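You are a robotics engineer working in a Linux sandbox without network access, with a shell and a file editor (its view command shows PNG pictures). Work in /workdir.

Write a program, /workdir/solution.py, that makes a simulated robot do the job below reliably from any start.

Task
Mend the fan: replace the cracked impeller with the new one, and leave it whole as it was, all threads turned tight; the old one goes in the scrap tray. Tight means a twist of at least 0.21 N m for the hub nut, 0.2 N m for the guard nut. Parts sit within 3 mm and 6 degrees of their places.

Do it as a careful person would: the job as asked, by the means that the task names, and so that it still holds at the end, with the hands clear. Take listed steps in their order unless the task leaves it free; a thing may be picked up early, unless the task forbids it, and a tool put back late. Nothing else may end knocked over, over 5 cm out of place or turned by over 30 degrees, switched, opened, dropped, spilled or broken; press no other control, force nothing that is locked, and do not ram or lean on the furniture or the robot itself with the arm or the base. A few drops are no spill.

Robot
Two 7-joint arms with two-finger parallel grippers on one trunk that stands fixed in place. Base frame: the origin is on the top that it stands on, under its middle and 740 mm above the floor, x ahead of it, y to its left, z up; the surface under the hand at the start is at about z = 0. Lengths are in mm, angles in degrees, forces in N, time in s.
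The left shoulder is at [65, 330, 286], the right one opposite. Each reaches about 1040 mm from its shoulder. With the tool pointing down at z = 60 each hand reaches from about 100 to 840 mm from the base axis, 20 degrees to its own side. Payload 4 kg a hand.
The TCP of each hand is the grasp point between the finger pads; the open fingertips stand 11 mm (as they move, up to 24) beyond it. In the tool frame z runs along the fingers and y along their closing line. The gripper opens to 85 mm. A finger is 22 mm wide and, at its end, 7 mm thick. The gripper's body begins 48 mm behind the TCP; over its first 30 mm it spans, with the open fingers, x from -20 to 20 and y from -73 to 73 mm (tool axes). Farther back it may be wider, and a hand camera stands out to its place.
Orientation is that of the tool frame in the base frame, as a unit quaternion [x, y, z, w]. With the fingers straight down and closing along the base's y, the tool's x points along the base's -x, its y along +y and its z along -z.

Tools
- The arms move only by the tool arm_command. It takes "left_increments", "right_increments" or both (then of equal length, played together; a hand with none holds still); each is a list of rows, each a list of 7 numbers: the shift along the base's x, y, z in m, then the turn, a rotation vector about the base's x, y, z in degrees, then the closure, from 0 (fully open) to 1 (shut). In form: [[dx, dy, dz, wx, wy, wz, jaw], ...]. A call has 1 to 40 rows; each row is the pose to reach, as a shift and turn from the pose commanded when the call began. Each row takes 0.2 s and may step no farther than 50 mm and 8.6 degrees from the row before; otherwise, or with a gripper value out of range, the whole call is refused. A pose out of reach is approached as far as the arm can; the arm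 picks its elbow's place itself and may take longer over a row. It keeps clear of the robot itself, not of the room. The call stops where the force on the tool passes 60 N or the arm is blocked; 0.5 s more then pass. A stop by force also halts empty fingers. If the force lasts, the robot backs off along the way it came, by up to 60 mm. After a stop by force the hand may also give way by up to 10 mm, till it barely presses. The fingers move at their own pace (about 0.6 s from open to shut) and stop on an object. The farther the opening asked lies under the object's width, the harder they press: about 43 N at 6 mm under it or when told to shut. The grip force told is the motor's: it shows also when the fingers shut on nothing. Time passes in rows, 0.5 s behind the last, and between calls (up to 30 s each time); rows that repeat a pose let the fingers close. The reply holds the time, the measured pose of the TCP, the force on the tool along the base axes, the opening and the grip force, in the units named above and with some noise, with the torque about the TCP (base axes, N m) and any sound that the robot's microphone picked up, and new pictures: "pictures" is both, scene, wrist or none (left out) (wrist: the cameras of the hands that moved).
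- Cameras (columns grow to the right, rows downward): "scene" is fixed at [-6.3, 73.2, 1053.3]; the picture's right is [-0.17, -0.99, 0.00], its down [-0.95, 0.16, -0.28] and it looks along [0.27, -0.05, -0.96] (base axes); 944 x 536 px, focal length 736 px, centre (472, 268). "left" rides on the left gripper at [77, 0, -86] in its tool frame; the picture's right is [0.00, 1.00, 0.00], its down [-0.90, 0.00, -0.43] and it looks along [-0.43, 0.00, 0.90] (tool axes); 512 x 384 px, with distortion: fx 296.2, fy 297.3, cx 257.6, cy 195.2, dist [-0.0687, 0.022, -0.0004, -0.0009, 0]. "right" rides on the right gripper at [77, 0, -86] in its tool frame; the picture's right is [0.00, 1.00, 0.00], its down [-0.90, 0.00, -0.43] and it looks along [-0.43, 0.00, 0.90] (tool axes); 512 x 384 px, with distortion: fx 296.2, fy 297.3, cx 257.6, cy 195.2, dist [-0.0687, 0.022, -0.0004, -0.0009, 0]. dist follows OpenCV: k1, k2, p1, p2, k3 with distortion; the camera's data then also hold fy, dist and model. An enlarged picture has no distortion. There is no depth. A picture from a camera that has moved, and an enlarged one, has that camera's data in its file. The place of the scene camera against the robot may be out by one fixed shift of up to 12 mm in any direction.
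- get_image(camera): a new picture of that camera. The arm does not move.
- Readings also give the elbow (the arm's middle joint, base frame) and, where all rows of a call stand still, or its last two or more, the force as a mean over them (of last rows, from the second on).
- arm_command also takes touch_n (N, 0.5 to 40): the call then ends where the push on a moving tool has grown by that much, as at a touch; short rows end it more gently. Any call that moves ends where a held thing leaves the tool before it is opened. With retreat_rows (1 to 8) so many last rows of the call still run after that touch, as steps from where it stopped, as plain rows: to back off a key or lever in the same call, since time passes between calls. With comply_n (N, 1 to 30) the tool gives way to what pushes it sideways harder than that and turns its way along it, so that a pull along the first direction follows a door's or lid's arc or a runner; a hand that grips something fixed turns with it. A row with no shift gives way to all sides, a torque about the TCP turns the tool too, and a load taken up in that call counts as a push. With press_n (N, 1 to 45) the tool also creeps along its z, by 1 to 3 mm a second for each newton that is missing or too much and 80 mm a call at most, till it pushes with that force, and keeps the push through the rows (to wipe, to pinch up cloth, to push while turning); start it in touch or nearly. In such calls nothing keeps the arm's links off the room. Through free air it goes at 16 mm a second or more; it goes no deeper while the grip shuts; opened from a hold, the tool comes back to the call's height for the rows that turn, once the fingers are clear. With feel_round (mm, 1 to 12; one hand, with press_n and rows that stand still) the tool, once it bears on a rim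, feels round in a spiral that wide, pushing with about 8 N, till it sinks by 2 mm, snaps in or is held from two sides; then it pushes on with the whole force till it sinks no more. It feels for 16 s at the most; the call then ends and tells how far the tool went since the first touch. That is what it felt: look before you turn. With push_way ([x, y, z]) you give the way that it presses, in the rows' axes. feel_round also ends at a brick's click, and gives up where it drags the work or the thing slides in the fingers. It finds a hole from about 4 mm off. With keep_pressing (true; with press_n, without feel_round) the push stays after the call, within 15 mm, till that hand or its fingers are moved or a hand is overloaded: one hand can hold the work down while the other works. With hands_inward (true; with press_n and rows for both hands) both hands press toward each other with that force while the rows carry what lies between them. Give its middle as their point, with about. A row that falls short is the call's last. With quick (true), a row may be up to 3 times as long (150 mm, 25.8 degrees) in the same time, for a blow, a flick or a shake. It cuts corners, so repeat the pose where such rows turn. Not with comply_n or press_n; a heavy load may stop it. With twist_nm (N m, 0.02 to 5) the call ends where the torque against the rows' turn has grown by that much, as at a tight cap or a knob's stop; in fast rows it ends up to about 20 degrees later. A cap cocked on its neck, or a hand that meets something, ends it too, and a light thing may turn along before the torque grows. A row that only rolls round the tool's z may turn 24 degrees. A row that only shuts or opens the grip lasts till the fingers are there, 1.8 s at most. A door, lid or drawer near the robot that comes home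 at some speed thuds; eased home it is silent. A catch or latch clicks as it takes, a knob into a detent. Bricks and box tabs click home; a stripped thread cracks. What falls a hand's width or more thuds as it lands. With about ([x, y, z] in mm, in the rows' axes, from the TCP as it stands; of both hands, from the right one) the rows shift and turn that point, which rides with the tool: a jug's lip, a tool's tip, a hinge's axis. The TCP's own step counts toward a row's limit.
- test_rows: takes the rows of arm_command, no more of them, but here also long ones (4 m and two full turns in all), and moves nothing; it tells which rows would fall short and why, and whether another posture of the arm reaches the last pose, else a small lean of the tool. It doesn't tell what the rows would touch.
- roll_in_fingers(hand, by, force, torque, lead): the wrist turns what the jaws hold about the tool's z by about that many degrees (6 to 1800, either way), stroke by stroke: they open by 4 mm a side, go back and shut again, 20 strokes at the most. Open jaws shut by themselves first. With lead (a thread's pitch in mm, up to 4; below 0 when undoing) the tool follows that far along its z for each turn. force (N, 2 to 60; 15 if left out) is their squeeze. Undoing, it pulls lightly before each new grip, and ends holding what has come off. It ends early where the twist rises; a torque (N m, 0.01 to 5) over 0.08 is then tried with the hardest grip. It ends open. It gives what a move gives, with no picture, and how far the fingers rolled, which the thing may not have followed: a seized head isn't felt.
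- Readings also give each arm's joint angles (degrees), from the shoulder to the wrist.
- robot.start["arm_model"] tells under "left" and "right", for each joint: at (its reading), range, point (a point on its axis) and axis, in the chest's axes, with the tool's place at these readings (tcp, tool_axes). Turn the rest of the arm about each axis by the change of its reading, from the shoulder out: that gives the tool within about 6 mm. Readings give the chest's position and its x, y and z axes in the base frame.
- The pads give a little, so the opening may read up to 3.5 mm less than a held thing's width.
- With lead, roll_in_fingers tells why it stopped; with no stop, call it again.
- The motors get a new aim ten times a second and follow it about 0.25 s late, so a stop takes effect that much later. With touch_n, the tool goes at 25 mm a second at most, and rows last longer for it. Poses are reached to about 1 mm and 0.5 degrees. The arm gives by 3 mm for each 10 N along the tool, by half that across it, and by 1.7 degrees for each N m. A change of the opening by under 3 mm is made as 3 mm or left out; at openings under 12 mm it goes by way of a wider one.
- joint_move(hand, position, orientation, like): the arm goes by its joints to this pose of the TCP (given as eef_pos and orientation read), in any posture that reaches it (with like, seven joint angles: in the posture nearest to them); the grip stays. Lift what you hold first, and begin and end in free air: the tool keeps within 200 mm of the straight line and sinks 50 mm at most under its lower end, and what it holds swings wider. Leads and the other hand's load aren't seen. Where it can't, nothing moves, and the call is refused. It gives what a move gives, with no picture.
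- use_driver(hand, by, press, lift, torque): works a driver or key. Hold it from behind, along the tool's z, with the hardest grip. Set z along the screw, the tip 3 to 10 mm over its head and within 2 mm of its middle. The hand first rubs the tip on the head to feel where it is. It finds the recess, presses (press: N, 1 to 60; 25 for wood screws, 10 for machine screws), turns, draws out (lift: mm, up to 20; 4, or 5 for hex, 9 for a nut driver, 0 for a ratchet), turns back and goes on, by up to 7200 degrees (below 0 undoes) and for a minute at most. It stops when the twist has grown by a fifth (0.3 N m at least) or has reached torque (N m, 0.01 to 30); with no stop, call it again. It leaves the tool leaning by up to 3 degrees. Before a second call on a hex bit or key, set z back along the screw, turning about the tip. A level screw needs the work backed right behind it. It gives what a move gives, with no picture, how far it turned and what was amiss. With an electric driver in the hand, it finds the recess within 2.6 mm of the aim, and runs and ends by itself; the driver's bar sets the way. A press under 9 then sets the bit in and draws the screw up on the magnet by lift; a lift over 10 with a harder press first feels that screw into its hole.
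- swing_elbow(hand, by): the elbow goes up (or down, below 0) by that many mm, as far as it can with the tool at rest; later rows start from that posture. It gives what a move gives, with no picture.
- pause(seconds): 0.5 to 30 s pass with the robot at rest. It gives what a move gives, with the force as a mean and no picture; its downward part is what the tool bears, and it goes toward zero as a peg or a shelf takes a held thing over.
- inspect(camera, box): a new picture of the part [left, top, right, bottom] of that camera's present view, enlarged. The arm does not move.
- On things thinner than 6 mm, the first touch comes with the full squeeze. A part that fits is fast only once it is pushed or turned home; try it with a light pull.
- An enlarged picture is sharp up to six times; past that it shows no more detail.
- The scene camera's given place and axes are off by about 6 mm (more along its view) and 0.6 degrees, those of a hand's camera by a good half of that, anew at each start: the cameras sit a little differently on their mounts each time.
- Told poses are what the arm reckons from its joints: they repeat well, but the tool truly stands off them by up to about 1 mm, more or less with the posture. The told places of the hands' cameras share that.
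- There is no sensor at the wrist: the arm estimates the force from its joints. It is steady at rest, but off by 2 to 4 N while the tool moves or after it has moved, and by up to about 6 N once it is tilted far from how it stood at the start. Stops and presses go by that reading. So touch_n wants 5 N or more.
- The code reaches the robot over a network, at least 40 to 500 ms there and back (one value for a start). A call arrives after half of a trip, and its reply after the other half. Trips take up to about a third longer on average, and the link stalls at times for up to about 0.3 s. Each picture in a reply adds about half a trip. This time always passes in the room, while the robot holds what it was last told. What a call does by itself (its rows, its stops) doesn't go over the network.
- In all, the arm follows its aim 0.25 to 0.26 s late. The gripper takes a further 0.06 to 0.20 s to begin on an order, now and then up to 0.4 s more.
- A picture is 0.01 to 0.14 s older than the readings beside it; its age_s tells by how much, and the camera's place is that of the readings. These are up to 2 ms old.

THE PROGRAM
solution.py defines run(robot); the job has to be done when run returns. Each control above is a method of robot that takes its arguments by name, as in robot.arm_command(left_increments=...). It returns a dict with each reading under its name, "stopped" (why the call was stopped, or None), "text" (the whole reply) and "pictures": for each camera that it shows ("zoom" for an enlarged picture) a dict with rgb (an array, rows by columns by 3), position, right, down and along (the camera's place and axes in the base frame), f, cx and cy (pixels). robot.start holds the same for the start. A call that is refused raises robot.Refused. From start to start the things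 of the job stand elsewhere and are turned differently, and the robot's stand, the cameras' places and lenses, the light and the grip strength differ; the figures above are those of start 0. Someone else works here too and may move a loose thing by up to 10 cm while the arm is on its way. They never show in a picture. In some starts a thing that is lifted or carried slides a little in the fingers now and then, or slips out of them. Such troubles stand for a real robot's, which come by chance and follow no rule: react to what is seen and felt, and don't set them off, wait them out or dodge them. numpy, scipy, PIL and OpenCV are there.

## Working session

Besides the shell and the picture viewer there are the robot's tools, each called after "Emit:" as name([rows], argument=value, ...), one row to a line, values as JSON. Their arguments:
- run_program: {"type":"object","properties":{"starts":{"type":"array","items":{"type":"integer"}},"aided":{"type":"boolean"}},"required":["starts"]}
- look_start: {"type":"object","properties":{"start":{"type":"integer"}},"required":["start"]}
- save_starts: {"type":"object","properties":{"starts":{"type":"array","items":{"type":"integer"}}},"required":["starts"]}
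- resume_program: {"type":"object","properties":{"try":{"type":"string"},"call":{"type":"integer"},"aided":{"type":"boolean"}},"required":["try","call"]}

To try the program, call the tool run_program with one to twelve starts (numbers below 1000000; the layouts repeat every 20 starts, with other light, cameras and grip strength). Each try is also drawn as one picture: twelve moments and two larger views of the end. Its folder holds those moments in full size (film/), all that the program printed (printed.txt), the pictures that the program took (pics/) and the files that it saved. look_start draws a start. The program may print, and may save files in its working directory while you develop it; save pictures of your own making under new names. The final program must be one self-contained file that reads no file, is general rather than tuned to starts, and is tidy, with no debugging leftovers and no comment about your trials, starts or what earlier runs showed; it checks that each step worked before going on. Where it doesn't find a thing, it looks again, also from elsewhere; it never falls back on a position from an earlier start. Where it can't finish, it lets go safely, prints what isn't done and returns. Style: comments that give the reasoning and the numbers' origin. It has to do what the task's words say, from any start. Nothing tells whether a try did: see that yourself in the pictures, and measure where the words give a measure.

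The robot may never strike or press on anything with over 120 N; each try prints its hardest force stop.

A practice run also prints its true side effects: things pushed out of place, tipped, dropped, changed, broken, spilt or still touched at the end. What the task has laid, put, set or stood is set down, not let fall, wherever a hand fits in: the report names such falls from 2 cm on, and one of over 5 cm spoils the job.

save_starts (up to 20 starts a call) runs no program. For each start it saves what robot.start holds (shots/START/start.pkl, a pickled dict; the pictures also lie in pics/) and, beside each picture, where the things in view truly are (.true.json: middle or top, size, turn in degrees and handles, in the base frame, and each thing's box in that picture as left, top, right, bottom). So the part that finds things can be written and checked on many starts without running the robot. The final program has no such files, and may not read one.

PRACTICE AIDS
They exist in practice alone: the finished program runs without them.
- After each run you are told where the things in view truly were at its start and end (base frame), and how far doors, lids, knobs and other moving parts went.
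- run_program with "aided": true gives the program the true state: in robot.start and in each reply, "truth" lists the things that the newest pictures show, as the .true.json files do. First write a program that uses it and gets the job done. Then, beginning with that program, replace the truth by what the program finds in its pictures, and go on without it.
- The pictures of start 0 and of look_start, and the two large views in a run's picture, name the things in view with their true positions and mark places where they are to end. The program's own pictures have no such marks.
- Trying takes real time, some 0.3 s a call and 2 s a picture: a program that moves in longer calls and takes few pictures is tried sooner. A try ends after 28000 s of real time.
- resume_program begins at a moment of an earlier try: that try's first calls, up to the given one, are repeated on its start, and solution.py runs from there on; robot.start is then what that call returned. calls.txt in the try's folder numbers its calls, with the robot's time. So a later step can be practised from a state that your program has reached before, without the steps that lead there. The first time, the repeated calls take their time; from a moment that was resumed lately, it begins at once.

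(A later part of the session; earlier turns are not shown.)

```bash
cd /workdir; wc -l src/*.py; cat src/00_head.py src/10_parts.py src/20_camera.py
```

```text
   22 src/00_head.py
  150 src/10_parts.py
  243 src/20_camera.py
  119 src/25_fallen.py
  262 src/30_hand.py
  115 src/40_bench.py
  114 src/45_grip.py
  587 src/50_job.py
 1612 total
"""Swap the fan's cracked impeller for the new one.

The leaflet stacks the fan as: impeller, collar and hub nut on the shaft, then the guard and its two
nuts on the studs. One arm takes that stack down, lays the parts on bare bench, scraps the old
impeller and builds the stack up again; the other arm stands aside. Every loose thing is looked for
anew just before it is gripped, since it may have been moved or have slipped.

Lengths are in mm and angles in degrees, in the base frame. Heights count from the bench top, on
which both the robot and the fan stand.
"""
from collections import namedtuple
from contextlib import suppress
from dataclasses import dataclass, replace
from enum import Enum
from itertools import product

import cv2
import numpy as np
from scipy import ndimage
from scipy.optimize import least_squares
from scipy.spatial.transform import Rotation as Rot

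# ---------------------------------------------------------------- the fan's parts

def circle(radius, middle=0j, hole=False, count=72):
    """An outline: its points, and the normals that point out of the material, as complex numbers."""
    rays = np.exp(2j * np.pi * (np.arange(count) + 0.5) / count)
    return middle + radius * rays, -rays if hole else rays


def line(start, end, count=12):
    """A straight outline with the material on its left."""
    return np.linspace(start, end, count), np.full(count, -1j * (end - start) / abs(end - start))


def joined(*outlines):
    return tuple(np.concatenate(half) for half in zip(*outlines))


def turned(outline, *turns):
    return joined(*[[half * np.exp(1j * np.radians(turn)) for half in outline] for turn in turns])


def washer(radius, bore):
    return joined(circle(radius), circle(bore, hole=True))


# All sizes below are measured on the parts, in close views of the hand camera or by touch.
# The guard: wire rings and six spokes, and two lugs with the holes for the studs.
STUD_RADIUS = 100.0
GUARD_RADII = ((36.8, 32.5), (53, 48.8), (69.3, 65), (86.9, 79.8))
GUARD_RINGS = joined(*[washer(*radii) for radii in GUARD_RADII])
GUARD_SPOKES = turned(joined(line(38 - 2j, 77 - 2j), line(77 + 2j, 38 + 2j)), *range(0, 360, 60))
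GUARD_LUGS = turned(joined(line(88 - 14.5j, 109 - 14.5j, 30), line(114.5 - 9j, 114.5 + 9j, 20),
                           line(109 + 14.5j, 88 + 14.5j, 30)), 0, 180)
# An impeller: five blades, each between two radial edges 48 degrees apart.
BLADE_PITCH = 72
BLADE_EDGES = turned(joined(turned(line(30, 64), -24), turned(line(64, 30), 24)), *range(0, 360, BLADE_PITCH))


@dataclass(frozen=True, eq=False)
class Kind:
    radius: float       # of the round face that is looked for
    face: float         # that face's height over the part's foot
    height: float
    width: float        # across the grip
    tips: float         # the fingertips' height over the foot in a grip, just clear of what is under them
    span: float         # greatest radius
    tint: tuple         # ranges of log(red / green) and log(green / blue)
    hue: tuple = ()     # for a small part, by how much these two usually differ from the bench's
    tight: float = 0.0  # N m, from the task; 0 for a part with no thread

    @property
    def small(self):
        """A plain cylinder, which may come to rest on its side or upside down."""
        return self.span < 20


GUARD_NUT = Kind(12.27, 16, 16, 26, 3.5, 13, ((-0.25, 0.25), (-0.35, 0.25)), (-0.18, -0.24), tight=0.2)
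HUB_NUT = Kind(13.27, 15, 15, 27.5, 3, 14, ((0.25, 9), (-0.5, 0.3)), (0.6, -0.12), tight=0.21)
COLLAR = Kind(13.27, 10, 10, 27.5, 2, 14, ((-0.1, 0.5), (0.2, 9)), (-0.05, 0.45))
OLD_IMPELLER = Kind(18.27, 28, 28, 37.5, 18.5, 76, ((-0.15, 0.35), (-0.05, 0.8)))
NEW_IMPELLER = replace(OLD_IMPELLER, tint=((-9, 0.1), (-9, 0)))
GUARD = Kind(86.9, 5, 22, 40, 8.5, 115, ((-9, 9), (-9, 9)))
BORE, COUNTERSINK = 4.33, 5.1               # radii of a bore at a part's top and at its underside

# Heights of the parts' feet in the whole fan, and of the tips of the pins that they slide over.
IMPELLER_Z, COLLAR_Z, HUB_NUT_Z, SHAFT_TIP = 34.0, 62.0, 72.0, 86.0
GUARD_Z, GUARD_NUT_Z, STUD_TIP = 100.0, 105.0, 119.0
PLATE_Z, PLATE_HALF = 20.0, (115, 100)      # the base plate, along and across the line of the studs
SHROUD_RADII = (80, 83)                     # the shroud is open down to the bench
MOTOR_RADIUS, MOTOR_TOP = 37, 30
PLUG = (83, 116)                            # the cable's plug behind the plate, in the same axes
PITCH = 1.25                                # all three threads are right-handed M8
TRAY_HALF, TRAY_RIM, TRAY_FLOOR = 95, 28.0, 4.0
UP = np.array([0.0, 0.0, 1.0])


class State(Enum):
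    FITTED = "in its place in the fan"
    LAID = "off the fan"                        # upright on open bench
    FOUND = "lying where it fell"               # in a pose that is roughly known
    ASTRAY = "not where it was"
    BURIED = "not to be reached under the impeller"
    SCRAPPED = "in the scrap tray"


class Part:
    """A part as last known: `foot` is the middle of its underside, `axis` points from there to its
    top, and `turn` is its heading. In the whole fan its foot is at `seat`, on a pin that ends at `tip`."""

    def __init__(self, name, kind, seat, tip=0.0, turn=0.0):
        self.name, self.kind, self.seat, self.tip = name, kind, seat, tip
        self.foot, self.axis, self.turn = seat.copy(), UP, turn
        self.state = State.FITTED
        self.missed = []        # the hand's yaws in the grips that failed since the last good one

    @property
    def face(self):
        return self.foot + self.kind.face * self.axis

    @property
    def middle(self):
        return self.foot + self.kind.height / 2 * self.axis

    @property
    def upright(self):
        return self.axis[2] > np.cos(np.radians(5))

    @property
    def on_pin(self):
        return apart(self.foot, self.seat) < 5 and self.foot[2] < self.tip


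class Stuck(Exception):
    """The job can't go on."""


class Mishap(Stuck):
    """A step has to be broken off, but may be tried again."""


def wrap(angle, period=360):
    return (angle + period / 2) % period - period / 2


def heading(vector):
    return float(np.degrees(np.arctan2(vector[1], vector[0])))


def direction(angle):
    return np.array([np.cos(np.radians(angle)), np.sin(np.radians(angle)), 0.0])


def unit(vectors):
    return vectors / np.linalg.norm(vectors, axis=-1, keepdims=True)


def at(xy, z):
    return np.array([xy[0], xy[1], z], float)


def apart(a, b):
    """Level distance."""
    return np.linalg.norm(np.asarray(a)[..., :2] - np.asarray(b)[..., :2], axis=-1)


def outside_box(points, middle, turn, half_along, half_across):
    """How far points lie outside a turned rectangle, seen from above; below 0 inside it."""
    offsets = points - at(middle, 0)
    return np.maximum(np.abs(offsets @ direction(turn)) - half_along, np.abs(offsets @ direction(turn + 90)) - half_across)

# ---------------------------------------------------------------- cameras

class View:
    """A picture with its camera's place. `mount` corrects the told place: a shift (mm) and a
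    turn (degrees), both in the camera's own axes."""

    def __init__(self, picture, mount=np.zeros(6)):
        self.picture = picture
        self.rgb = np.ascontiguousarray(picture["rgb"], dtype=np.uint8)
        told = Rot.from_matrix(np.column_stack([picture[k] for k in ("right", "down", "along")]))
        self.origin = np.asarray(picture["position"], float) + told.apply(mount[:3])
        self.axes = (told * Rot.from_rotvec(mount[3:], degrees=True)).as_matrix()
        self.focal = np.array([picture["f"], picture.get("fy", picture["f"])], float)
        self.centre = np.array([picture["cx"], picture["cy"]], float)
        self.dist = np.asarray(picture.get("dist", np.zeros(5)), float)
        self.size = np.array(self.rgb.shape[1::-1])

    def project(self, points):
        """Pixels of points; those behind or far beside the camera land outside the picture."""
        q = (np.asarray(points, float) - self.origin) @ self.axes
        depth = np.maximum(q[..., 2], 1e-3)
        x, y = q[..., 0] / depth, q[..., 1] / depth
        r2 = x * x + y * y
        k1, k2, p1, p2, k3 = self.dist
        s2 = np.minimum(r2, 2.0)
        gain = 1 + s2 * (k1 + s2 * (k2 + s2 * k3))
        bent = np.stack([x * gain + 2 * p1 * x * y + p2 * (r2 + 2 * x * x),
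                         y * gain + p1 * (r2 + 2 * y * y) + 2 * p2 * x * y], -1)
        return np.where((r2 < 2.0)[..., None], bent * self.focal + self.centre, -1e4)

    def sees(self, points, border=0):
        px = self.project(points)
        return ((px >= border) & (px <= self.size - 1 - border)).all(-1)

    def sample(self, points, image=None):
        """The picture's values at a 2-D array of points."""
        px = self.project(points).astype(np.float32)
        return cv2.remap(self.rgb if image is None else image, px[..., 0], px[..., 1],
                         cv2.INTER_LINEAR, borderMode=cv2.BORDER_REPLICATE)

    def pixel_size(self, point):
        """How many mm a pixel covers at that point."""
        return max(float((np.asarray(point) - self.origin) @ self.axes[:, 2]), 1.0) / self.focal[0]

    def tones(self, point, blur):
        """The picture blurred by `blur` mm at that point, on a log scale, so that an edge counts
        the same in shadow as in light."""
        sigma = max(blur / self.pixel_size(point), 0.6)
        return np.log(cv2.GaussianBlur(self.rgb.astype(np.float32), (0, 0), sigma) + 25)

    def at_height(self, points, z):
        """The points at height z on the same lines of sight."""
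        rays = np.asarray(points, float) - self.origin
        return self.origin + rays * (z - self.origin[2]) / rays[..., 2:]


class Patch:
    """A level square of points, `step` mm apart: columns run along x, rows along y."""

    def __init__(self, middle, half, step):
        n = int(round(half / step))
        offsets = np.arange(-n, n + 1) * step
        x, y = np.meshgrid(middle[0] + offsets, middle[1] + offsets)
        self.middle, self.step = np.array(middle, float), step
        self.points = np.stack([x, y, np.full_like(x, middle[2], dtype=float)], -1)

    def distance(self, xy):
        return apart(self.points, xy)

    def peak(self, score):
        cell = np.unravel_index(np.argmax(score), score.shape)
        return self.points[cell].copy(), float(score[cell])

    def read(self, values, xy, outside):
        """Values of the cells under the given places."""
        cell = np.rint((np.asarray(xy)[..., :2] - self.points[0, 0, :2]) / self.step).astype(int)
        inside = ((cell >= 0) & (cell < len(values))).all(-1)
        cell = np.clip(cell, 0, len(values) - 1)
        return np.where(inside, values[cell[..., 1], cell[..., 0]], outside)


# ---------------------------------------------------------------- finding outlines

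def edge_field(view, patch, floor=0.012):
    """Edge directions on a patch as complex numbers of twice the angle: near 1 in size at any clear
    edge, whatever its colours, and near 0 where the change per cell is under `floor`."""
    image = view.sample(patch.points, view.tones(patch.middle, 0.8 * patch.step))
    slope = (cv2.Sobel(image, cv2.CV_32F, 1, 0) + 1j * cv2.Sobel(image, cv2.CV_32F, 0, 1)) / 8
    field = (slope ** 2).sum(-1) / ((np.abs(slope) ** 2).sum(-1) + floor ** 2)
    return field * view.sees(patch.points, 2)


def outline_score(field, step, outline):
    """How well the edges follow the outline if its middle is at each cell: 1 at best, 0 by chance."""
    points, normals = outline
    n = int(np.abs(points).max() / step) + 2
    kernel = np.zeros((2 * n + 1, 2 * n + 1), np.complex64)
    cells = (np.rint(points.imag / step).astype(int) + n, np.rint(points.real / step).astype(int) + n)
    np.add.at(kernel, cells, normals ** 2 / len(points))
    return sum(cv2.filter2D(np.ascontiguousarray(f, np.float32), -1, np.ascontiguousarray(k),
                            borderType=cv2.BORDER_CONSTANT)
               for f, k in ((field.real, kernel.real), (field.imag, kernel.imag)))


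Fit = namedtuple("Fit", "middle turn scale share")


def fit_outline(view, outline, middle, turn=0.0, reach=1.0):
    """Slide, turn and scale a level outline onto the sharpest edges within `reach` mm of it.
    `share` is the part of the outline that ends up on an edge."""
    fine = max(0.12, 0.5 * view.pixel_size(middle))
    tones = view.tones(middle, fine)
    place, scale = complex(middle[0], middle[1]), 1.0
    for span in (max(reach, 4 * fine), max(0.6 * reach, 4 * fine), 4 * fine):
        arms, normals = turned(outline, turn)
        across = np.linspace(-span, span, 41)
        probe = (place + scale * arms)[:, None] + normals[:, None] * across
        probe = np.stack([probe.real, probe.imag, np.full(probe.shape, middle[2], float)], -1)
        slope = ndimage.gaussian_filter1d(view.sample(probe, tones), 0.7 * fine / (across[1] - across[0]),
                                          axis=1, order=1, mode="nearest")
        slope = np.linalg.norm(slope, axis=-1) * fine / (across[1] - across[0])
        best = slope.argmax(1)
        offset = across[best]
        trust = np.minimum(slope.max(1) / 0.012, 1) * view.sees(probe[:, 20], 2)
        effect = np.column_stack([normals.real, normals.imag, (arms / normals).real, (1j * arms / normals).real])
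        change = np.zeros(4)
        for spread in np.geomspace(span, fine, 6):
            weight = trust / (1 + ((offset - effect @ change) / spread) ** 2) ** 2
            change = np.linalg.solve(effect.T * weight @ effect + 1e-3 * np.eye(4), effect.T * weight @ offset)
        place += complex(change[0], change[1])
        scale += change[2]
        turn += np.degrees(change[3])
    share = float(np.mean(trust * (np.abs(offset - effect @ change) < 2 * fine)))
    return Fit(np.array([place.real, place.imag, middle[2]]), turn, scale, share)


def best_turn(view, outline, middle, period, blur):
    """The heading at which an outline with a known middle fits best."""
    patch = Patch(middle, np.abs(outline[0]).max() + 3, 1.0)
    field = edge_field(view, patch, floor=0.05)
    scores = []
    for turn in range(period):
        points, normals = turned(outline, turn)
        under = patch.read(field, middle[:2] + np.column_stack([points.real, points.imag]), 0)
        scores.append((under / normals ** 2).real.mean())
    return float(np.argmax(ndimage.gaussian_filter1d(scores, blur, mode="wrap")))


def tints(view, patch):
    """log(red / green) and log(green / blue) on a patch: colour apart from brightness."""
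    tones = view.sample(patch.points, view.tones(patch.middle, 0.4 * patch.step))
    return tones[..., 0] - tones[..., 1], tones[..., 1] - tones[..., 2]


def local_mean(values, mask):
    kernel = mask.astype(np.float32)
    return cv2.filter2D(values.astype(np.float32), -1, kernel / kernel.sum(), borderType=cv2.BORDER_CONSTANT)


def has_tint(view, patch, kind):
    """The cells round which a face of this kind would have its colour."""
    reach = Patch(np.zeros(3), kind.radius, patch.step).distance((0, 0))
    means = [local_mean(tint, (reach > BORE + 1) & (reach < 0.75 * kind.radius)) for tint in tints(view, patch)]
    return np.all([(mean > low) & (mean < high) for mean, (low, high) in zip(means, kind.tint)], 0)


# ---------------------------------------------------------------- finding things

def find_round(view, kind, near, within):
    """Fits of a round part's top face within that distance of `near` and at its height, best first."""
    outline = washer(kind.radius, BORE)
    step = float(np.clip(0.8 * view.pixel_size(near), 0.3, 1.0))
    patch = Patch(near, within + kind.radius + 3, step)
    score = outline_score(edge_field(view, patch), step, outline) * (patch.distance(near) < within)
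    score *= has_tint(view, patch, kind)
    fits = []
    for _ in range(4):
        middle, best = patch.peak(score)
        if best < 0.45:
            break
        score *= patch.distance(middle) > kind.radius
        fit = fit_outline(view, outline, middle)
        if fit.share > 0.5 and abs(fit.scale - 1) < 0.11:
            fits.append(fit)
    return fits


def find_guard(view, near, within):
    """Fits of the guard's top face: its rings give the middle, its lugs the heading."""
    step = float(np.clip(view.pixel_size(near), 1.0, 1.5))
    patch = Patch(near, within + GUARD.radius + 2, step)
    score = outline_score(edge_field(view, patch, floor=0.03), step, GUARD_RINGS)
    middle, best = patch.peak(score * (patch.distance(near) < within))
    if best < 0.3:
        return []
    fit = Fit(middle, best_turn(view, joined(GUARD_SPOKES, GUARD_LUGS), middle, 180, 1), 1, 0)
    for reach in (2.5, 1.0):
        # The guard is black all over, so where a side faces the camera, the edge that shows is the
        # lower one, and it appears nearer to the camera than the upper one.
        points, normals = joined(GUARD_RINGS, GUARD_SPOKES, GUARD_LUGS)
        eye = complex(*(view.origin - fit.middle)[:2]) * np.exp(-1j * np.radians(fit.turn))
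        shift = (eye - points) * GUARD.face / (view.origin[2] - near[2] + GUARD.face)
        shown = points + shift * ((shift / normals).real > 0)
        fit = fit_outline(view, (shown, normals), fit.middle, fit.turn, reach)
    return [fit] if fit.share > 0.3 and abs(fit.scale - 1) < 0.06 else []


def find(view, kind, near, within):
    return find_guard(view, near, within) if kind is GUARD else find_round(view, kind, near, within)


def blade_turn(view, foot):
    """The heading of an impeller's blades, whose mean height over its foot is 9 mm."""
    return best_turn(view, BLADE_EDGES, foot + 9 * UP, BLADE_PITCH, 3)


def spot_new_impeller(view, near, within):
    """The new impeller from afar, as a blue disc with no blue round it: (score, foot)."""
    patch = Patch(at(near, 9), within + 110, 3.0)
    red, yellow = tints(view, patch)
    blue = (red < -0.12) & (red + yellow < -0.5) & view.sees(patch.points)
    reach = Patch(np.zeros(3), 110, patch.step).distance((0, 0))
    score = local_mean(blue, reach < NEW_IMPELLER.span) - 3 * local_mean(blue, (reach > 82) & (reach < 110))
    middle, best = patch.peak(score * (patch.distance(near) < within))
    return best, at(middle, 0)


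def spot_tray(view, near, within):
    """The tray, as a red square with no red round it: (score, middle, heading). The score is the share
    of the square that shows red, so a part of it may be hidden."""
    patch = Patch(at(near, TRAY_RIM), within + 170, 3.0)
    red, yellow = tints(view, patch)
    red = (red > 0.45) & (yellow < 0.45 * red) & view.sees(patch.points)
    stencil = Patch(np.zeros(3), 170, patch.step)
    found = []
    for turn in range(0, 90, 3):
        outside = outside_box(stencil.points, (0, 0), turn, TRAY_HALF, TRAY_HALF)
        score = local_mean(red, outside <= 2) - local_mean(red, (outside > 2) & (outside <= 25))
        middle, best = patch.peak(cv2.GaussianBlur(score, (0, 0), 1) * (patch.distance(near) < within))
        found.append((best, at(middle, TRAY_FLOOR), turn))
    return max(found, key=lambda item: item[0])
```

```bash
cd /workdir; cat src/25_fallen.py src/30_hand.py
```

```text
# ---------------------------------------------------------------- finding a part in any pose

def axis_grid(kind, step=15):
    """Evenly spread ways that a part's axis may point; the flat parts can only lean."""
    return np.array([np.cos(np.radians(lean)) * UP + np.sin(np.radians(lean)) * direction(turn)
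                     for lean in np.arange(0, 91 if kind.small else 61, step)
                     for turn in np.linspace(0, 360, int(360 / step * np.sin(np.radians(lean))) + 1, endpoint=False)])


def silhouettes(view, kind, anchors, axes, z):
    """What shows of a part in each of these poses, cast along the lines of sight onto the level z.
    A small part's anchor is its middle, a flat part's the middle of its face. The squares of the
    normals are as long as the bits of edge that they stand for."""
    sight = unit(view.origin - anchors + 1e-3)
    facing = (sight * axes).sum(-1, keepdims=True)
    toward = unit(sight - facing * axes)
    anchors, axes, toward, side, top = (v[:, None] for v in (anchors, axes, toward, np.cross(axes, toward), facing > 0))

    def arc(radius, height, count, extent=360):
        angles = np.radians(extent * ((np.arange(count)[:, None] + 0.5) / count - 0.5))
        return (anchors + height * axes + radius * (np.cos(angles) * toward + np.sin(angles) * side),
                radius * np.radians(extent / count) * (np.cos(angles) * side - np.sin(angles) * toward))

    if kind.small:
        near, radius = np.where(top, 0.5, -0.5) * kind.height, kind.radius + 0.3
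        flank = np.linspace(-0.4, 0.4, 5)[:, None] * kind.height * axes
        pieces = [arc(radius, near, 32), arc((BORE + COUNTERSINK) / 2, near, 14), arc(radius, -near, 14, 160)]
        pieces += [(anchors + sign * radius * side + flank, np.repeat(0.2 * kind.height * axes, 5, 1)) for sign in (-1, 1)]
    else:
        pieces = [arc(radius, 0, 30) for radius in (np.ravel(GUARD_RADII) if kind is GUARD else (kind.radius, BORE))]
    points, steps = (np.concatenate(half, 1) for half in zip(*pieces))
    points, ends = (view.at_height(p, z) @ [1, 1j, 0] for p in (points, points + steps))
    lengths = np.abs(ends - points) + 1e-6
    squares = -(ends - points) ** 2 / (lengths * lengths.mean(1, keepdims=True))
    if not kind.small:      # take out what they have in common, or rings seen edge on would fit any straight edge
        squares -= squares.mean(1, keepdims=True) * np.abs(squares.mean(1, keepdims=True))
    return points, np.sqrt(squares)


def soft_edges(view, patch, blur):
    """The edge field, spread by `blur` mm so that a rough pose scores too."""
    field = edge_field(view, patch, floor=0.025)
    sigma = blur / patch.step
    spread = ndimage.gaussian_filter(field.real, sigma) + 1j * ndimage.gaussian_filter(field.imag, sigma)
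    return spread * np.hypot(1, 0.5 * sigma)


def guess_places(view, kind, z):
    """Where one picture may show the part, in any pose, with its anchor near height z: (score, place)s."""
    middle = view.at_height(view.origin + view.axes @ [*(view.size / 2 - view.centre) / view.focal, 1], z)
    step = 2.0 if kind is GUARD else 1.2
    patch = Patch(middle, 0.55 * view.size[0] * view.pixel_size(middle), step)
    field = soft_edges(view, patch, 3.0 if kind is GUARD else 0.1)
    axes = axis_grid(kind)
    score = np.zeros(field.shape)
    for points, normals in zip(*silhouettes(view, kind, middle + 0 * axes, axes, z)):
        score = np.maximum(score, outline_score(field, step, (points - complex(*middle[:2]), normals)))
    score *= has_tint(view, patch, kind)
    guesses = []
    for _ in range(4):
        place, best = patch.peak(score)
        score *= patch.distance(place) > 1.5 * kind.radius
        guesses.append((best, place))
    return guesses


def fit_pose(top, views, kind, guess):
    """The pose, near the line of sight from `top` through `guess`, that fits the best three views
    (the part may be hidden in the others): (score, foot, axis)."""
    rng = np.random.default_rng(0)
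    step, rise = 1.0 if kind is GUARD else 0.5, kind.height / 2 if kind.small else kind.face
    patch = Patch(guess, kind.radius + 50, step)

    def score(poses, fields):
        scores = []
        for view, field in zip(views, fields):
            points, normals = silhouettes(view, kind, poses[:, :3], poses[:, 3:], guess[2])
            under = patch.read(field, np.stack([points.real, points.imag], -1), 0)
            scores.append((under * normals.conj() ** 2).real.mean(1))
        lowest = poses[:, 2] - rise * np.abs(poses[:, 5]) - min(0.9 * kind.span, GUARD.radius) * np.hypot(*poses[:, 3:5].T)
        return np.sort(scores, 0)[-3:].mean(0) * (lowest > -4) * (kind.small or poses[:, 5] > 0.45)

    # One family of poses for each axis. The best of each is kept and varied; weak families drop out.
    families = np.array([[[*top.at_height(guess, z), *axis] for z in np.arange(5, 135, 4) if abs(z - guess[2]) < 60]
                         for axis in axis_grid(kind)])
    for blur, count in zip(np.array([4, 2, 1, 0.5]) * step, (60, 40, 20, 8)):
        fields = [soft_edges(view, patch, blur) for view in views]
        for _ in range(6):
            scores = score(families.reshape(-1, 6), fields).reshape(families.shape[:2])
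            best = families[np.arange(len(scores)), scores.argmax(1)][np.argsort(-scores.max(1))[:count]]
            spread = blur * np.array([0.6, 0.6, 1.2, *[0.9 / kind.radius] * 3]) * np.linspace(0, 1, 20)[:, None]
            families = best[:, None] + spread * rng.normal(size=(len(best), *spread.shape))
            families[..., 3:] = unit(families[..., 3:])
    anchor, axis = best[0, :3], best[0, 3:]
    return float(scores.max()), anchor - rise * axis, axis


def has_hue(views, kind, middle, bench_tint):
    """Whether a thing has a third or more of a small part's colour. The plug and the wood's grain
    can have the outline of one that lies on its side."""
    patch = Patch(middle, 7, 0.5)
    step = np.median([np.median(tints(view, patch), (1, 2)) for view in views], 0) - bench_tint
    return step @ kind.hue > np.dot(kind.hue, kind.hue) / 3


def shows_underside(view, part):
    """Whether what is taken for a small part's top shows the ring of a countersink, in a close view."""
    if unit(view.origin - part.face) @ part.axis < 0.5:
        return False
    rays, _ = circle(1)
    across = unit(np.cross(part.axis, view.origin - part.face))
    u, v = (view.at_height(part.face + [across, np.cross(part.axis, across)], part.face[2]) - part.face) @ [1, 1j, 0]
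    normals = 1j * (v * rays.real - u * rays.imag)
    ring = COUNTERSINK * (u * rays.real + v * rays.imag), normals / abs(normals)
    patch = Patch(part.face, 14, 0.15)
    # A plain bore's edge runs along 60 % of that ring at the most.
    return outline_score(edge_field(view, patch, floor=0.02), patch.step, ring).max() > 0.76

# ---------------------------------------------------------------- the arm

# From the arm's model: shoulder to elbow, elbow to wrist, wrist to TCP.
UPPER_ARM, FOREARM, HAND_LENGTH = 420.8, 314.4, 309.5
# The wrist can be 243 to 735 mm from the shoulder; these limits keep the elbow off its ends.
WRIST_RANGE = (268, 715)
WRIST_BEND = 110        # the joint ends at 117 degrees
LEAN_BACK = 10          # the upper arm's limit, as the side wall may be only 230 mm from the shoulder
TILT_RANGE = (-30, 60)  # beyond these the camera or the gripper's body would touch the bench
CAMERA_TILT = 25.5      # the tool's tilt at which its camera looks straight down
HAND_RADIUS = 110       # the camera's corner is the hand's farthest point from the tool's axis
WALL_GAP = 170          # kept from the bench's edges: 60 mm of arm or 110 of hand, and room for drift
FULL_OPENING = 85.0

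# length: from the shoulder to the wrist; plane: the wrist's heading from the shoulder;
# upper, forearm: their angles from the upright; bend: the angle between the forearm and the tool.
Posture = namedtuple("Posture", "elbow wrist length plane upper forearm bend")


def attitude(yaw, tilt):
    """Fingers down, turned by `yaw`; with a tilt above 0 they lean toward the camera's side."""
    return Rot.from_euler("ZY", [yaw, tilt + 180], degrees=True)


def tip_reach(opening):
    """How far the fingertips stand beyond the TCP. They swing on 57 mm links: 10 mm open, 23.7 shut."""
    return float(np.sqrt(57.15 ** 2 - (opening / 2 - 4.9) ** 2) - 33.2)


def hand_shell(opening):
    """Points all over the hand, in tool axes."""
    tip, gap = tip_reach(opening), opening / 2
    # From the palm's middle along a finger's inner link and pad and back down its outer links.
    profile = np.array([(20, 0, -63), (20, 24, -63), (20, gap + 2, tip - 42), (11, gap, tip - 37), (11, gap, tip),
                        (11, gap + 7, tip), (13, gap + 15, tip - 38), (13, gap + 31, tip - 52), (13, 67, -73), (20, 40, -90)])
    profile = np.linspace(profile[:-1], profile[1:], 5, endpoint=False).reshape(-1, 3)
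    fingers = [profile * [x, y, 1] for x, y in product(np.linspace(-1, 1, 5), (-1, 1))]
    body = [radius * direction(angle) + z * UP for angle in range(0, 360, 15)
            for radius, z in [(30, -82), (36, -92), (38, -105), (40, -125)] + [(50, z) for z in range(-150, -360, -25)]]
    camera = list(product((60, 85, 108), (-24, 0, 24), (-72, -105)))
    return np.vstack([*fingers, body, camera])


class Hand:
    """One arm. Its heading is often given as `twist`, the yaw against the arm's own plane: at 0 the
    camera is on the side away from the arm's base and the last joint in the middle of its range."""

    def __init__(self, robot, side):
        self.robot, self.side, self.reply = robot, side, robot.start
        model = robot.start["arm_model"][side]
        self.shoulder = np.array(robot.start["chest position"]) + at(model["point"][0], model["point"][1][2])
        self.mirror = float(np.sign(model["axis"][0][2]))       # the left arm's joints count the other way
        self.opening = FULL_OPENING
        self.held_width = 0.0
        self.mount = np.zeros(6)
        self.bounds = np.array([[-np.inf] * 2, [np.inf] * 2])   # the least and greatest x and y free of walls
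        self.take_readings_as_aim()
        view = View(robot.start["pictures"][side])
        self.camera_place = self.rotation.inv().apply(view.origin - self.position)
        self.camera_axes = self.rotation.inv().as_matrix() @ view.axes
        self.lens = view

    def read(self, name):
        return self.reply[f"{self.side}_{name}"]

    @property
    def position(self):
        return np.array(self.read("eef_pos"), float)

    @property
    def rotation(self):
        return Rot.from_quat(self.read("orientation"))

    def take_readings_as_aim(self):
        self.aim, self.aim_rotation = self.position, self.rotation
        self.yaw = heading(self.rotation.apply([0, 1, 0])) - 90
        self.tilt = float(np.degrees(np.arcsin(self.rotation.apply([1, 0, 0])[2])))

    # ---- reach

    def yaw_for(self, place, twist):
        return heading(place - self.shoulder) - 180 + twist

    def twist_for(self, place, yaw):
        return wrap(yaw - self.yaw_for(place, 0))

    @property
    def twist(self):
        return self.twist_for(self.aim, self.yaw)

    def posture(self, place, twist, tilt):
        """The arm in a pose, with the elbow straight up."""
        tool = -np.sin(np.radians(tilt)) * direction(self.yaw_for(place, twist)) - np.cos(np.radians(tilt)) * UP
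        reach = place - HAND_LENGTH * tool - self.shoulder
        length, plane = np.linalg.norm(reach), heading(reach)
        fold = np.arccos(np.clip((length ** 2 - UPPER_ARM ** 2 - FOREARM ** 2) / (2 * UPPER_ARM * FOREARM), -1, 1))
        upper = np.arccos(reach[2] / length) - np.arctan2(FOREARM * np.sin(fold), UPPER_ARM + FOREARM * np.cos(fold))
        links = [np.sin(angle) * direction(plane) + np.cos(angle) * UP for angle in (upper, upper + fold)]
        return Posture(self.shoulder + UPPER_ARM * links[0], self.shoulder + reach, length, plane,
                       *np.degrees([upper, upper + fold, np.arccos(np.clip(links[1] @ tool, -1, 1))]))

    def wall_gap(self, point):
        return min(*(point[:2] - self.bounds[0]), *(self.bounds[1] - point[:2]))

    def reaches(self, place, twist=0.0, tilt=0.0):
        """Whether the arm gets to a pose, and from there straight up to over the fan's height. With the
        tool tilted across the arm's plane, or close to the base, the elbow would swing out toward the wall."""
        nearest = WRIST_RANGE[0] + abs(tilt * np.sin(np.radians(twist)))
        return all(nearest <= arm.length <= WRIST_RANGE[1] and arm.bend < WRIST_BEND
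                   and abs(wrap(arm.plane - heading(place - self.shoulder))) < 22
                   and self.wall_gap(arm.elbow) > min(WALL_GAP, self.wall_gap(place))
                   and self.wall_gap(arm.wrist) > min(HAND_RADIUS, self.wall_gap(place) - 1)
                   for arm in [self.posture(at(place, z), twist, tilt) for z in (place[2], 170)])

    def least_tilt(self, place, twist, tilt):
        """How far toward upright the tool can be turned in a pose."""
        return next((less for less in np.linspace(0, tilt, 13) if self.reaches(place, twist, less)), tilt)

    def is_at(self, place, twist, tilt):
        turn = attitude(self.yaw_for(place, twist), tilt) * self.rotation.inv()
        return np.linalg.norm(self.position - place) < 5 and np.degrees(turn.magnitude()) < 3

    # ---- moving

    def play(self, shifts, turns, **options):
        """Send rows. Returns whether they ran to their end."""
        jaw = 1 - self.opening / FULL_OPENING
        rows = [[float(value) for value in (*(shift / 1000), *turn, jaw)] for shift, turn in zip(shifts, turns)]
        self.reply = self.robot.arm_command(**{f"{self.side}_increments": rows}, **options)
        if self.reply["stopped"]:
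            yaw, tilt = self.yaw, self.tilt
            self.take_readings_as_aim()
            if np.linalg.norm(turns[-1]) < 1:
                self.yaw, self.tilt = yaw, tilt
        else:
            self.aim = self.aim + shifts[-1]
            self.aim_rotation = Rot.from_rotvec(turns[-1], degrees=True) * self.aim_rotation
        return self.went_through()

    def went_through(self):
        if self.read("width") < self.held_width - 3:
            self.held_width = 0.0
            raise Mishap("a part has left the fingers")
        if "blocked" in (self.reply["stopped"] or ""):
            raise Mishap("the arm is blocked")
        return not self.reply["stopped"]

    def follow(self, poses, **options):
        """Go through (place, yaw, tilt) poses, a row each. 20 rows a call keep its turn under 180 degrees."""
        for first in range(0, len(poses), 20):
            batch = poses[first:first + 20]
            turns = [(attitude(*pose[1:]) * self.aim_rotation.inv()).as_rotvec(degrees=True) for pose in batch]
            # After a stop the hand may stand askew by more than one row can turn.
            righting = list(np.linspace(np.zeros(3), turns[0], int(np.linalg.norm(turns[0]) / 8.4) + 2)[1:-1])
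            shifts = [np.zeros(3)] * len(righting) + [pose[0] - self.aim for pose in batch]
            if not self.play(shifts, righting + turns, **options):
                return False
            self.yaw, self.tilt = batch[-1][1:]
        return True

    def move(self, place, step=25, **options):
        """Straight to a place, keeping the attitude."""
        count = int(np.linalg.norm(place - self.aim) / step) + 1
        return self.follow([(p, self.yaw, self.tilt) for p in np.linspace(self.aim, place, count + 1)[1:]], **options)

    def glide(self, corners, twist, tilt):
        """Along straight stretches through `corners`, with twist and tilt changing evenly on the way."""
        corners = np.array([self.aim, *corners])
        way = np.cumsum([0, *np.linalg.norm(np.diff(corners, axis=0), axis=1) + 1e-3])
        count = int(way[-1] / 35) + 1
        while True:
            shares = np.linspace(0, 1, count + 1)
            places = np.column_stack([np.interp(shares * way[-1], way, axis) for axis in corners.T])
            yaws = [self.yaw_for(p, t) for p, t in zip(places, self.twist + shares * (twist - self.twist))]
            tilts = self.tilt + shares * (tilt - self.tilt)
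            if np.hypot(wrap(np.diff(yaws)), np.diff(tilts)).max() < 7.5:       # a row may turn 8.6 degrees
                return self.follow(list(zip(places, yaws, tilts))[1:])
            count += 1

    def swing(self, place, twist, tilt):
        """To a pose by the joints, ending with the elbow straight up. That keeps the elbow away from
        the walls, and the same posture gives the same error of the told pose at each visit."""
        yaw = self.yaw_for(place, twist)
        arm = self.posture(place, twist, tilt)
        joints = [self.mirror * arm.plane, arm.upper, 0, arm.forearm - arm.upper, 0, 180 - arm.forearm, self.mirror * twist]
        try:
            self.reply = self.robot.joint_move(hand=self.side, position=place.tolist(), like=[float(q) for q in joints],
                                               orientation=attitude(yaw, tilt).as_quat().tolist())
        except self.robot.Refused:
            return False
        self.take_readings_as_aim()
        if not self.reply["stopped"]:
            self.aim, self.aim_rotation, self.yaw, self.tilt = place, attitude(yaw, tilt), yaw, tilt
        return self.went_through()

    def settle(self, place):
        """Go to a place close by and work off what is left, as poses are reached only to about 1 mm."""
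        for _ in range(3):
            self.aim, self.aim_rotation = self.position, self.rotation
            self.move(place)
            if np.linalg.norm(self.position - place) < 0.5:
                break

    def lower(self, z, force=6):
        """Straight down to z or until something bears the tool. Returns the height reached."""
        goal = at(self.aim, z)
        for _ in range(6):
            if self.move(goal, step=4, touch_n=force):
                break
            # The force is only an estimate, so a touch counts when 2 mm more of aim (7 N) move nothing.
            touched = self.position[2]
            self.move(at(goal, touched - 2))
            if touched - self.position[2] < 0.8:
                touched = self.position[2]
                self.move(at(goal, touched - 0.5))
                return touched
        return self.position[2]

    def roll(self, angle, rise=0.0, about=(0, 0, 0), **options):
        """Turn about the upright through a point in tool axes. The last joint makes 14 degrees a row;
        more would swing the elbow."""
        shares = np.linspace(0, 1, int(abs(angle) / 14) + 2)[1:, None]
        tilt, turns, arm = self.tilt, shares * angle * UP, self.aim_rotation.apply(about)
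        done = self.play(shares * rise * UP + arm - Rot.from_rotvec(turns, degrees=True).apply(arm), turns, **options)
        self.yaw, self.tilt = self.yaw + angle * done, tilt
        return done

    def set_opening(self, opening):
        self.opening, self.held_width = float(opening), 0.0
        self.play([np.zeros(3)], [np.zeros(3)])

    def shut_on(self, width):
        """Returns whether the fingers hold something that wide. Knurls and the pads' give take off
        3 mm at most, and a nut that sits askew is up to 5 mm wider."""
        self.set_opening(0)
        if -3 < self.read("width") - width < 5:
            self.held_width = min(self.read("width"), width)
        return bool(self.held_width)

    # ---- looking

    def look(self):
        return View(self.robot.get_image(camera=self.side)["pictures"][self.side], self.mount)

    def enlarge(self, *box):
        return View(self.robot.inspect(camera=self.side, box=[int(edge) for edge in box])["pictures"]["zoom"], self.mount)

    def look_closely(self, point, half):
        """An enlarged picture of what lies within `half` mm of a point."""
        q = (self.rotation.inv().apply(point - self.position) - self.camera_place) @ self.camera_axes
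        middle = q[:2] / q[2] * self.lens.focal + self.lens.centre
        size = np.minimum(half / q[2] * self.lens.focal * [4 / 3, 1], self.lens.size / 2 - 1)
        middle = np.clip(middle, size, self.lens.size - 1 - size)
        return self.enlarge(*(middle - size), *(middle + size))

    def look_in_tiles(self):
        """The whole view as nine enlarged pictures that overlap by more than a small part's size."""
        size = 0.39 * self.lens.size
        corners = product(*np.linspace(0, self.lens.size - 1 - size, 3).T)
        return [self.enlarge(*corner, *(corner + size)) for corner in corners]
```

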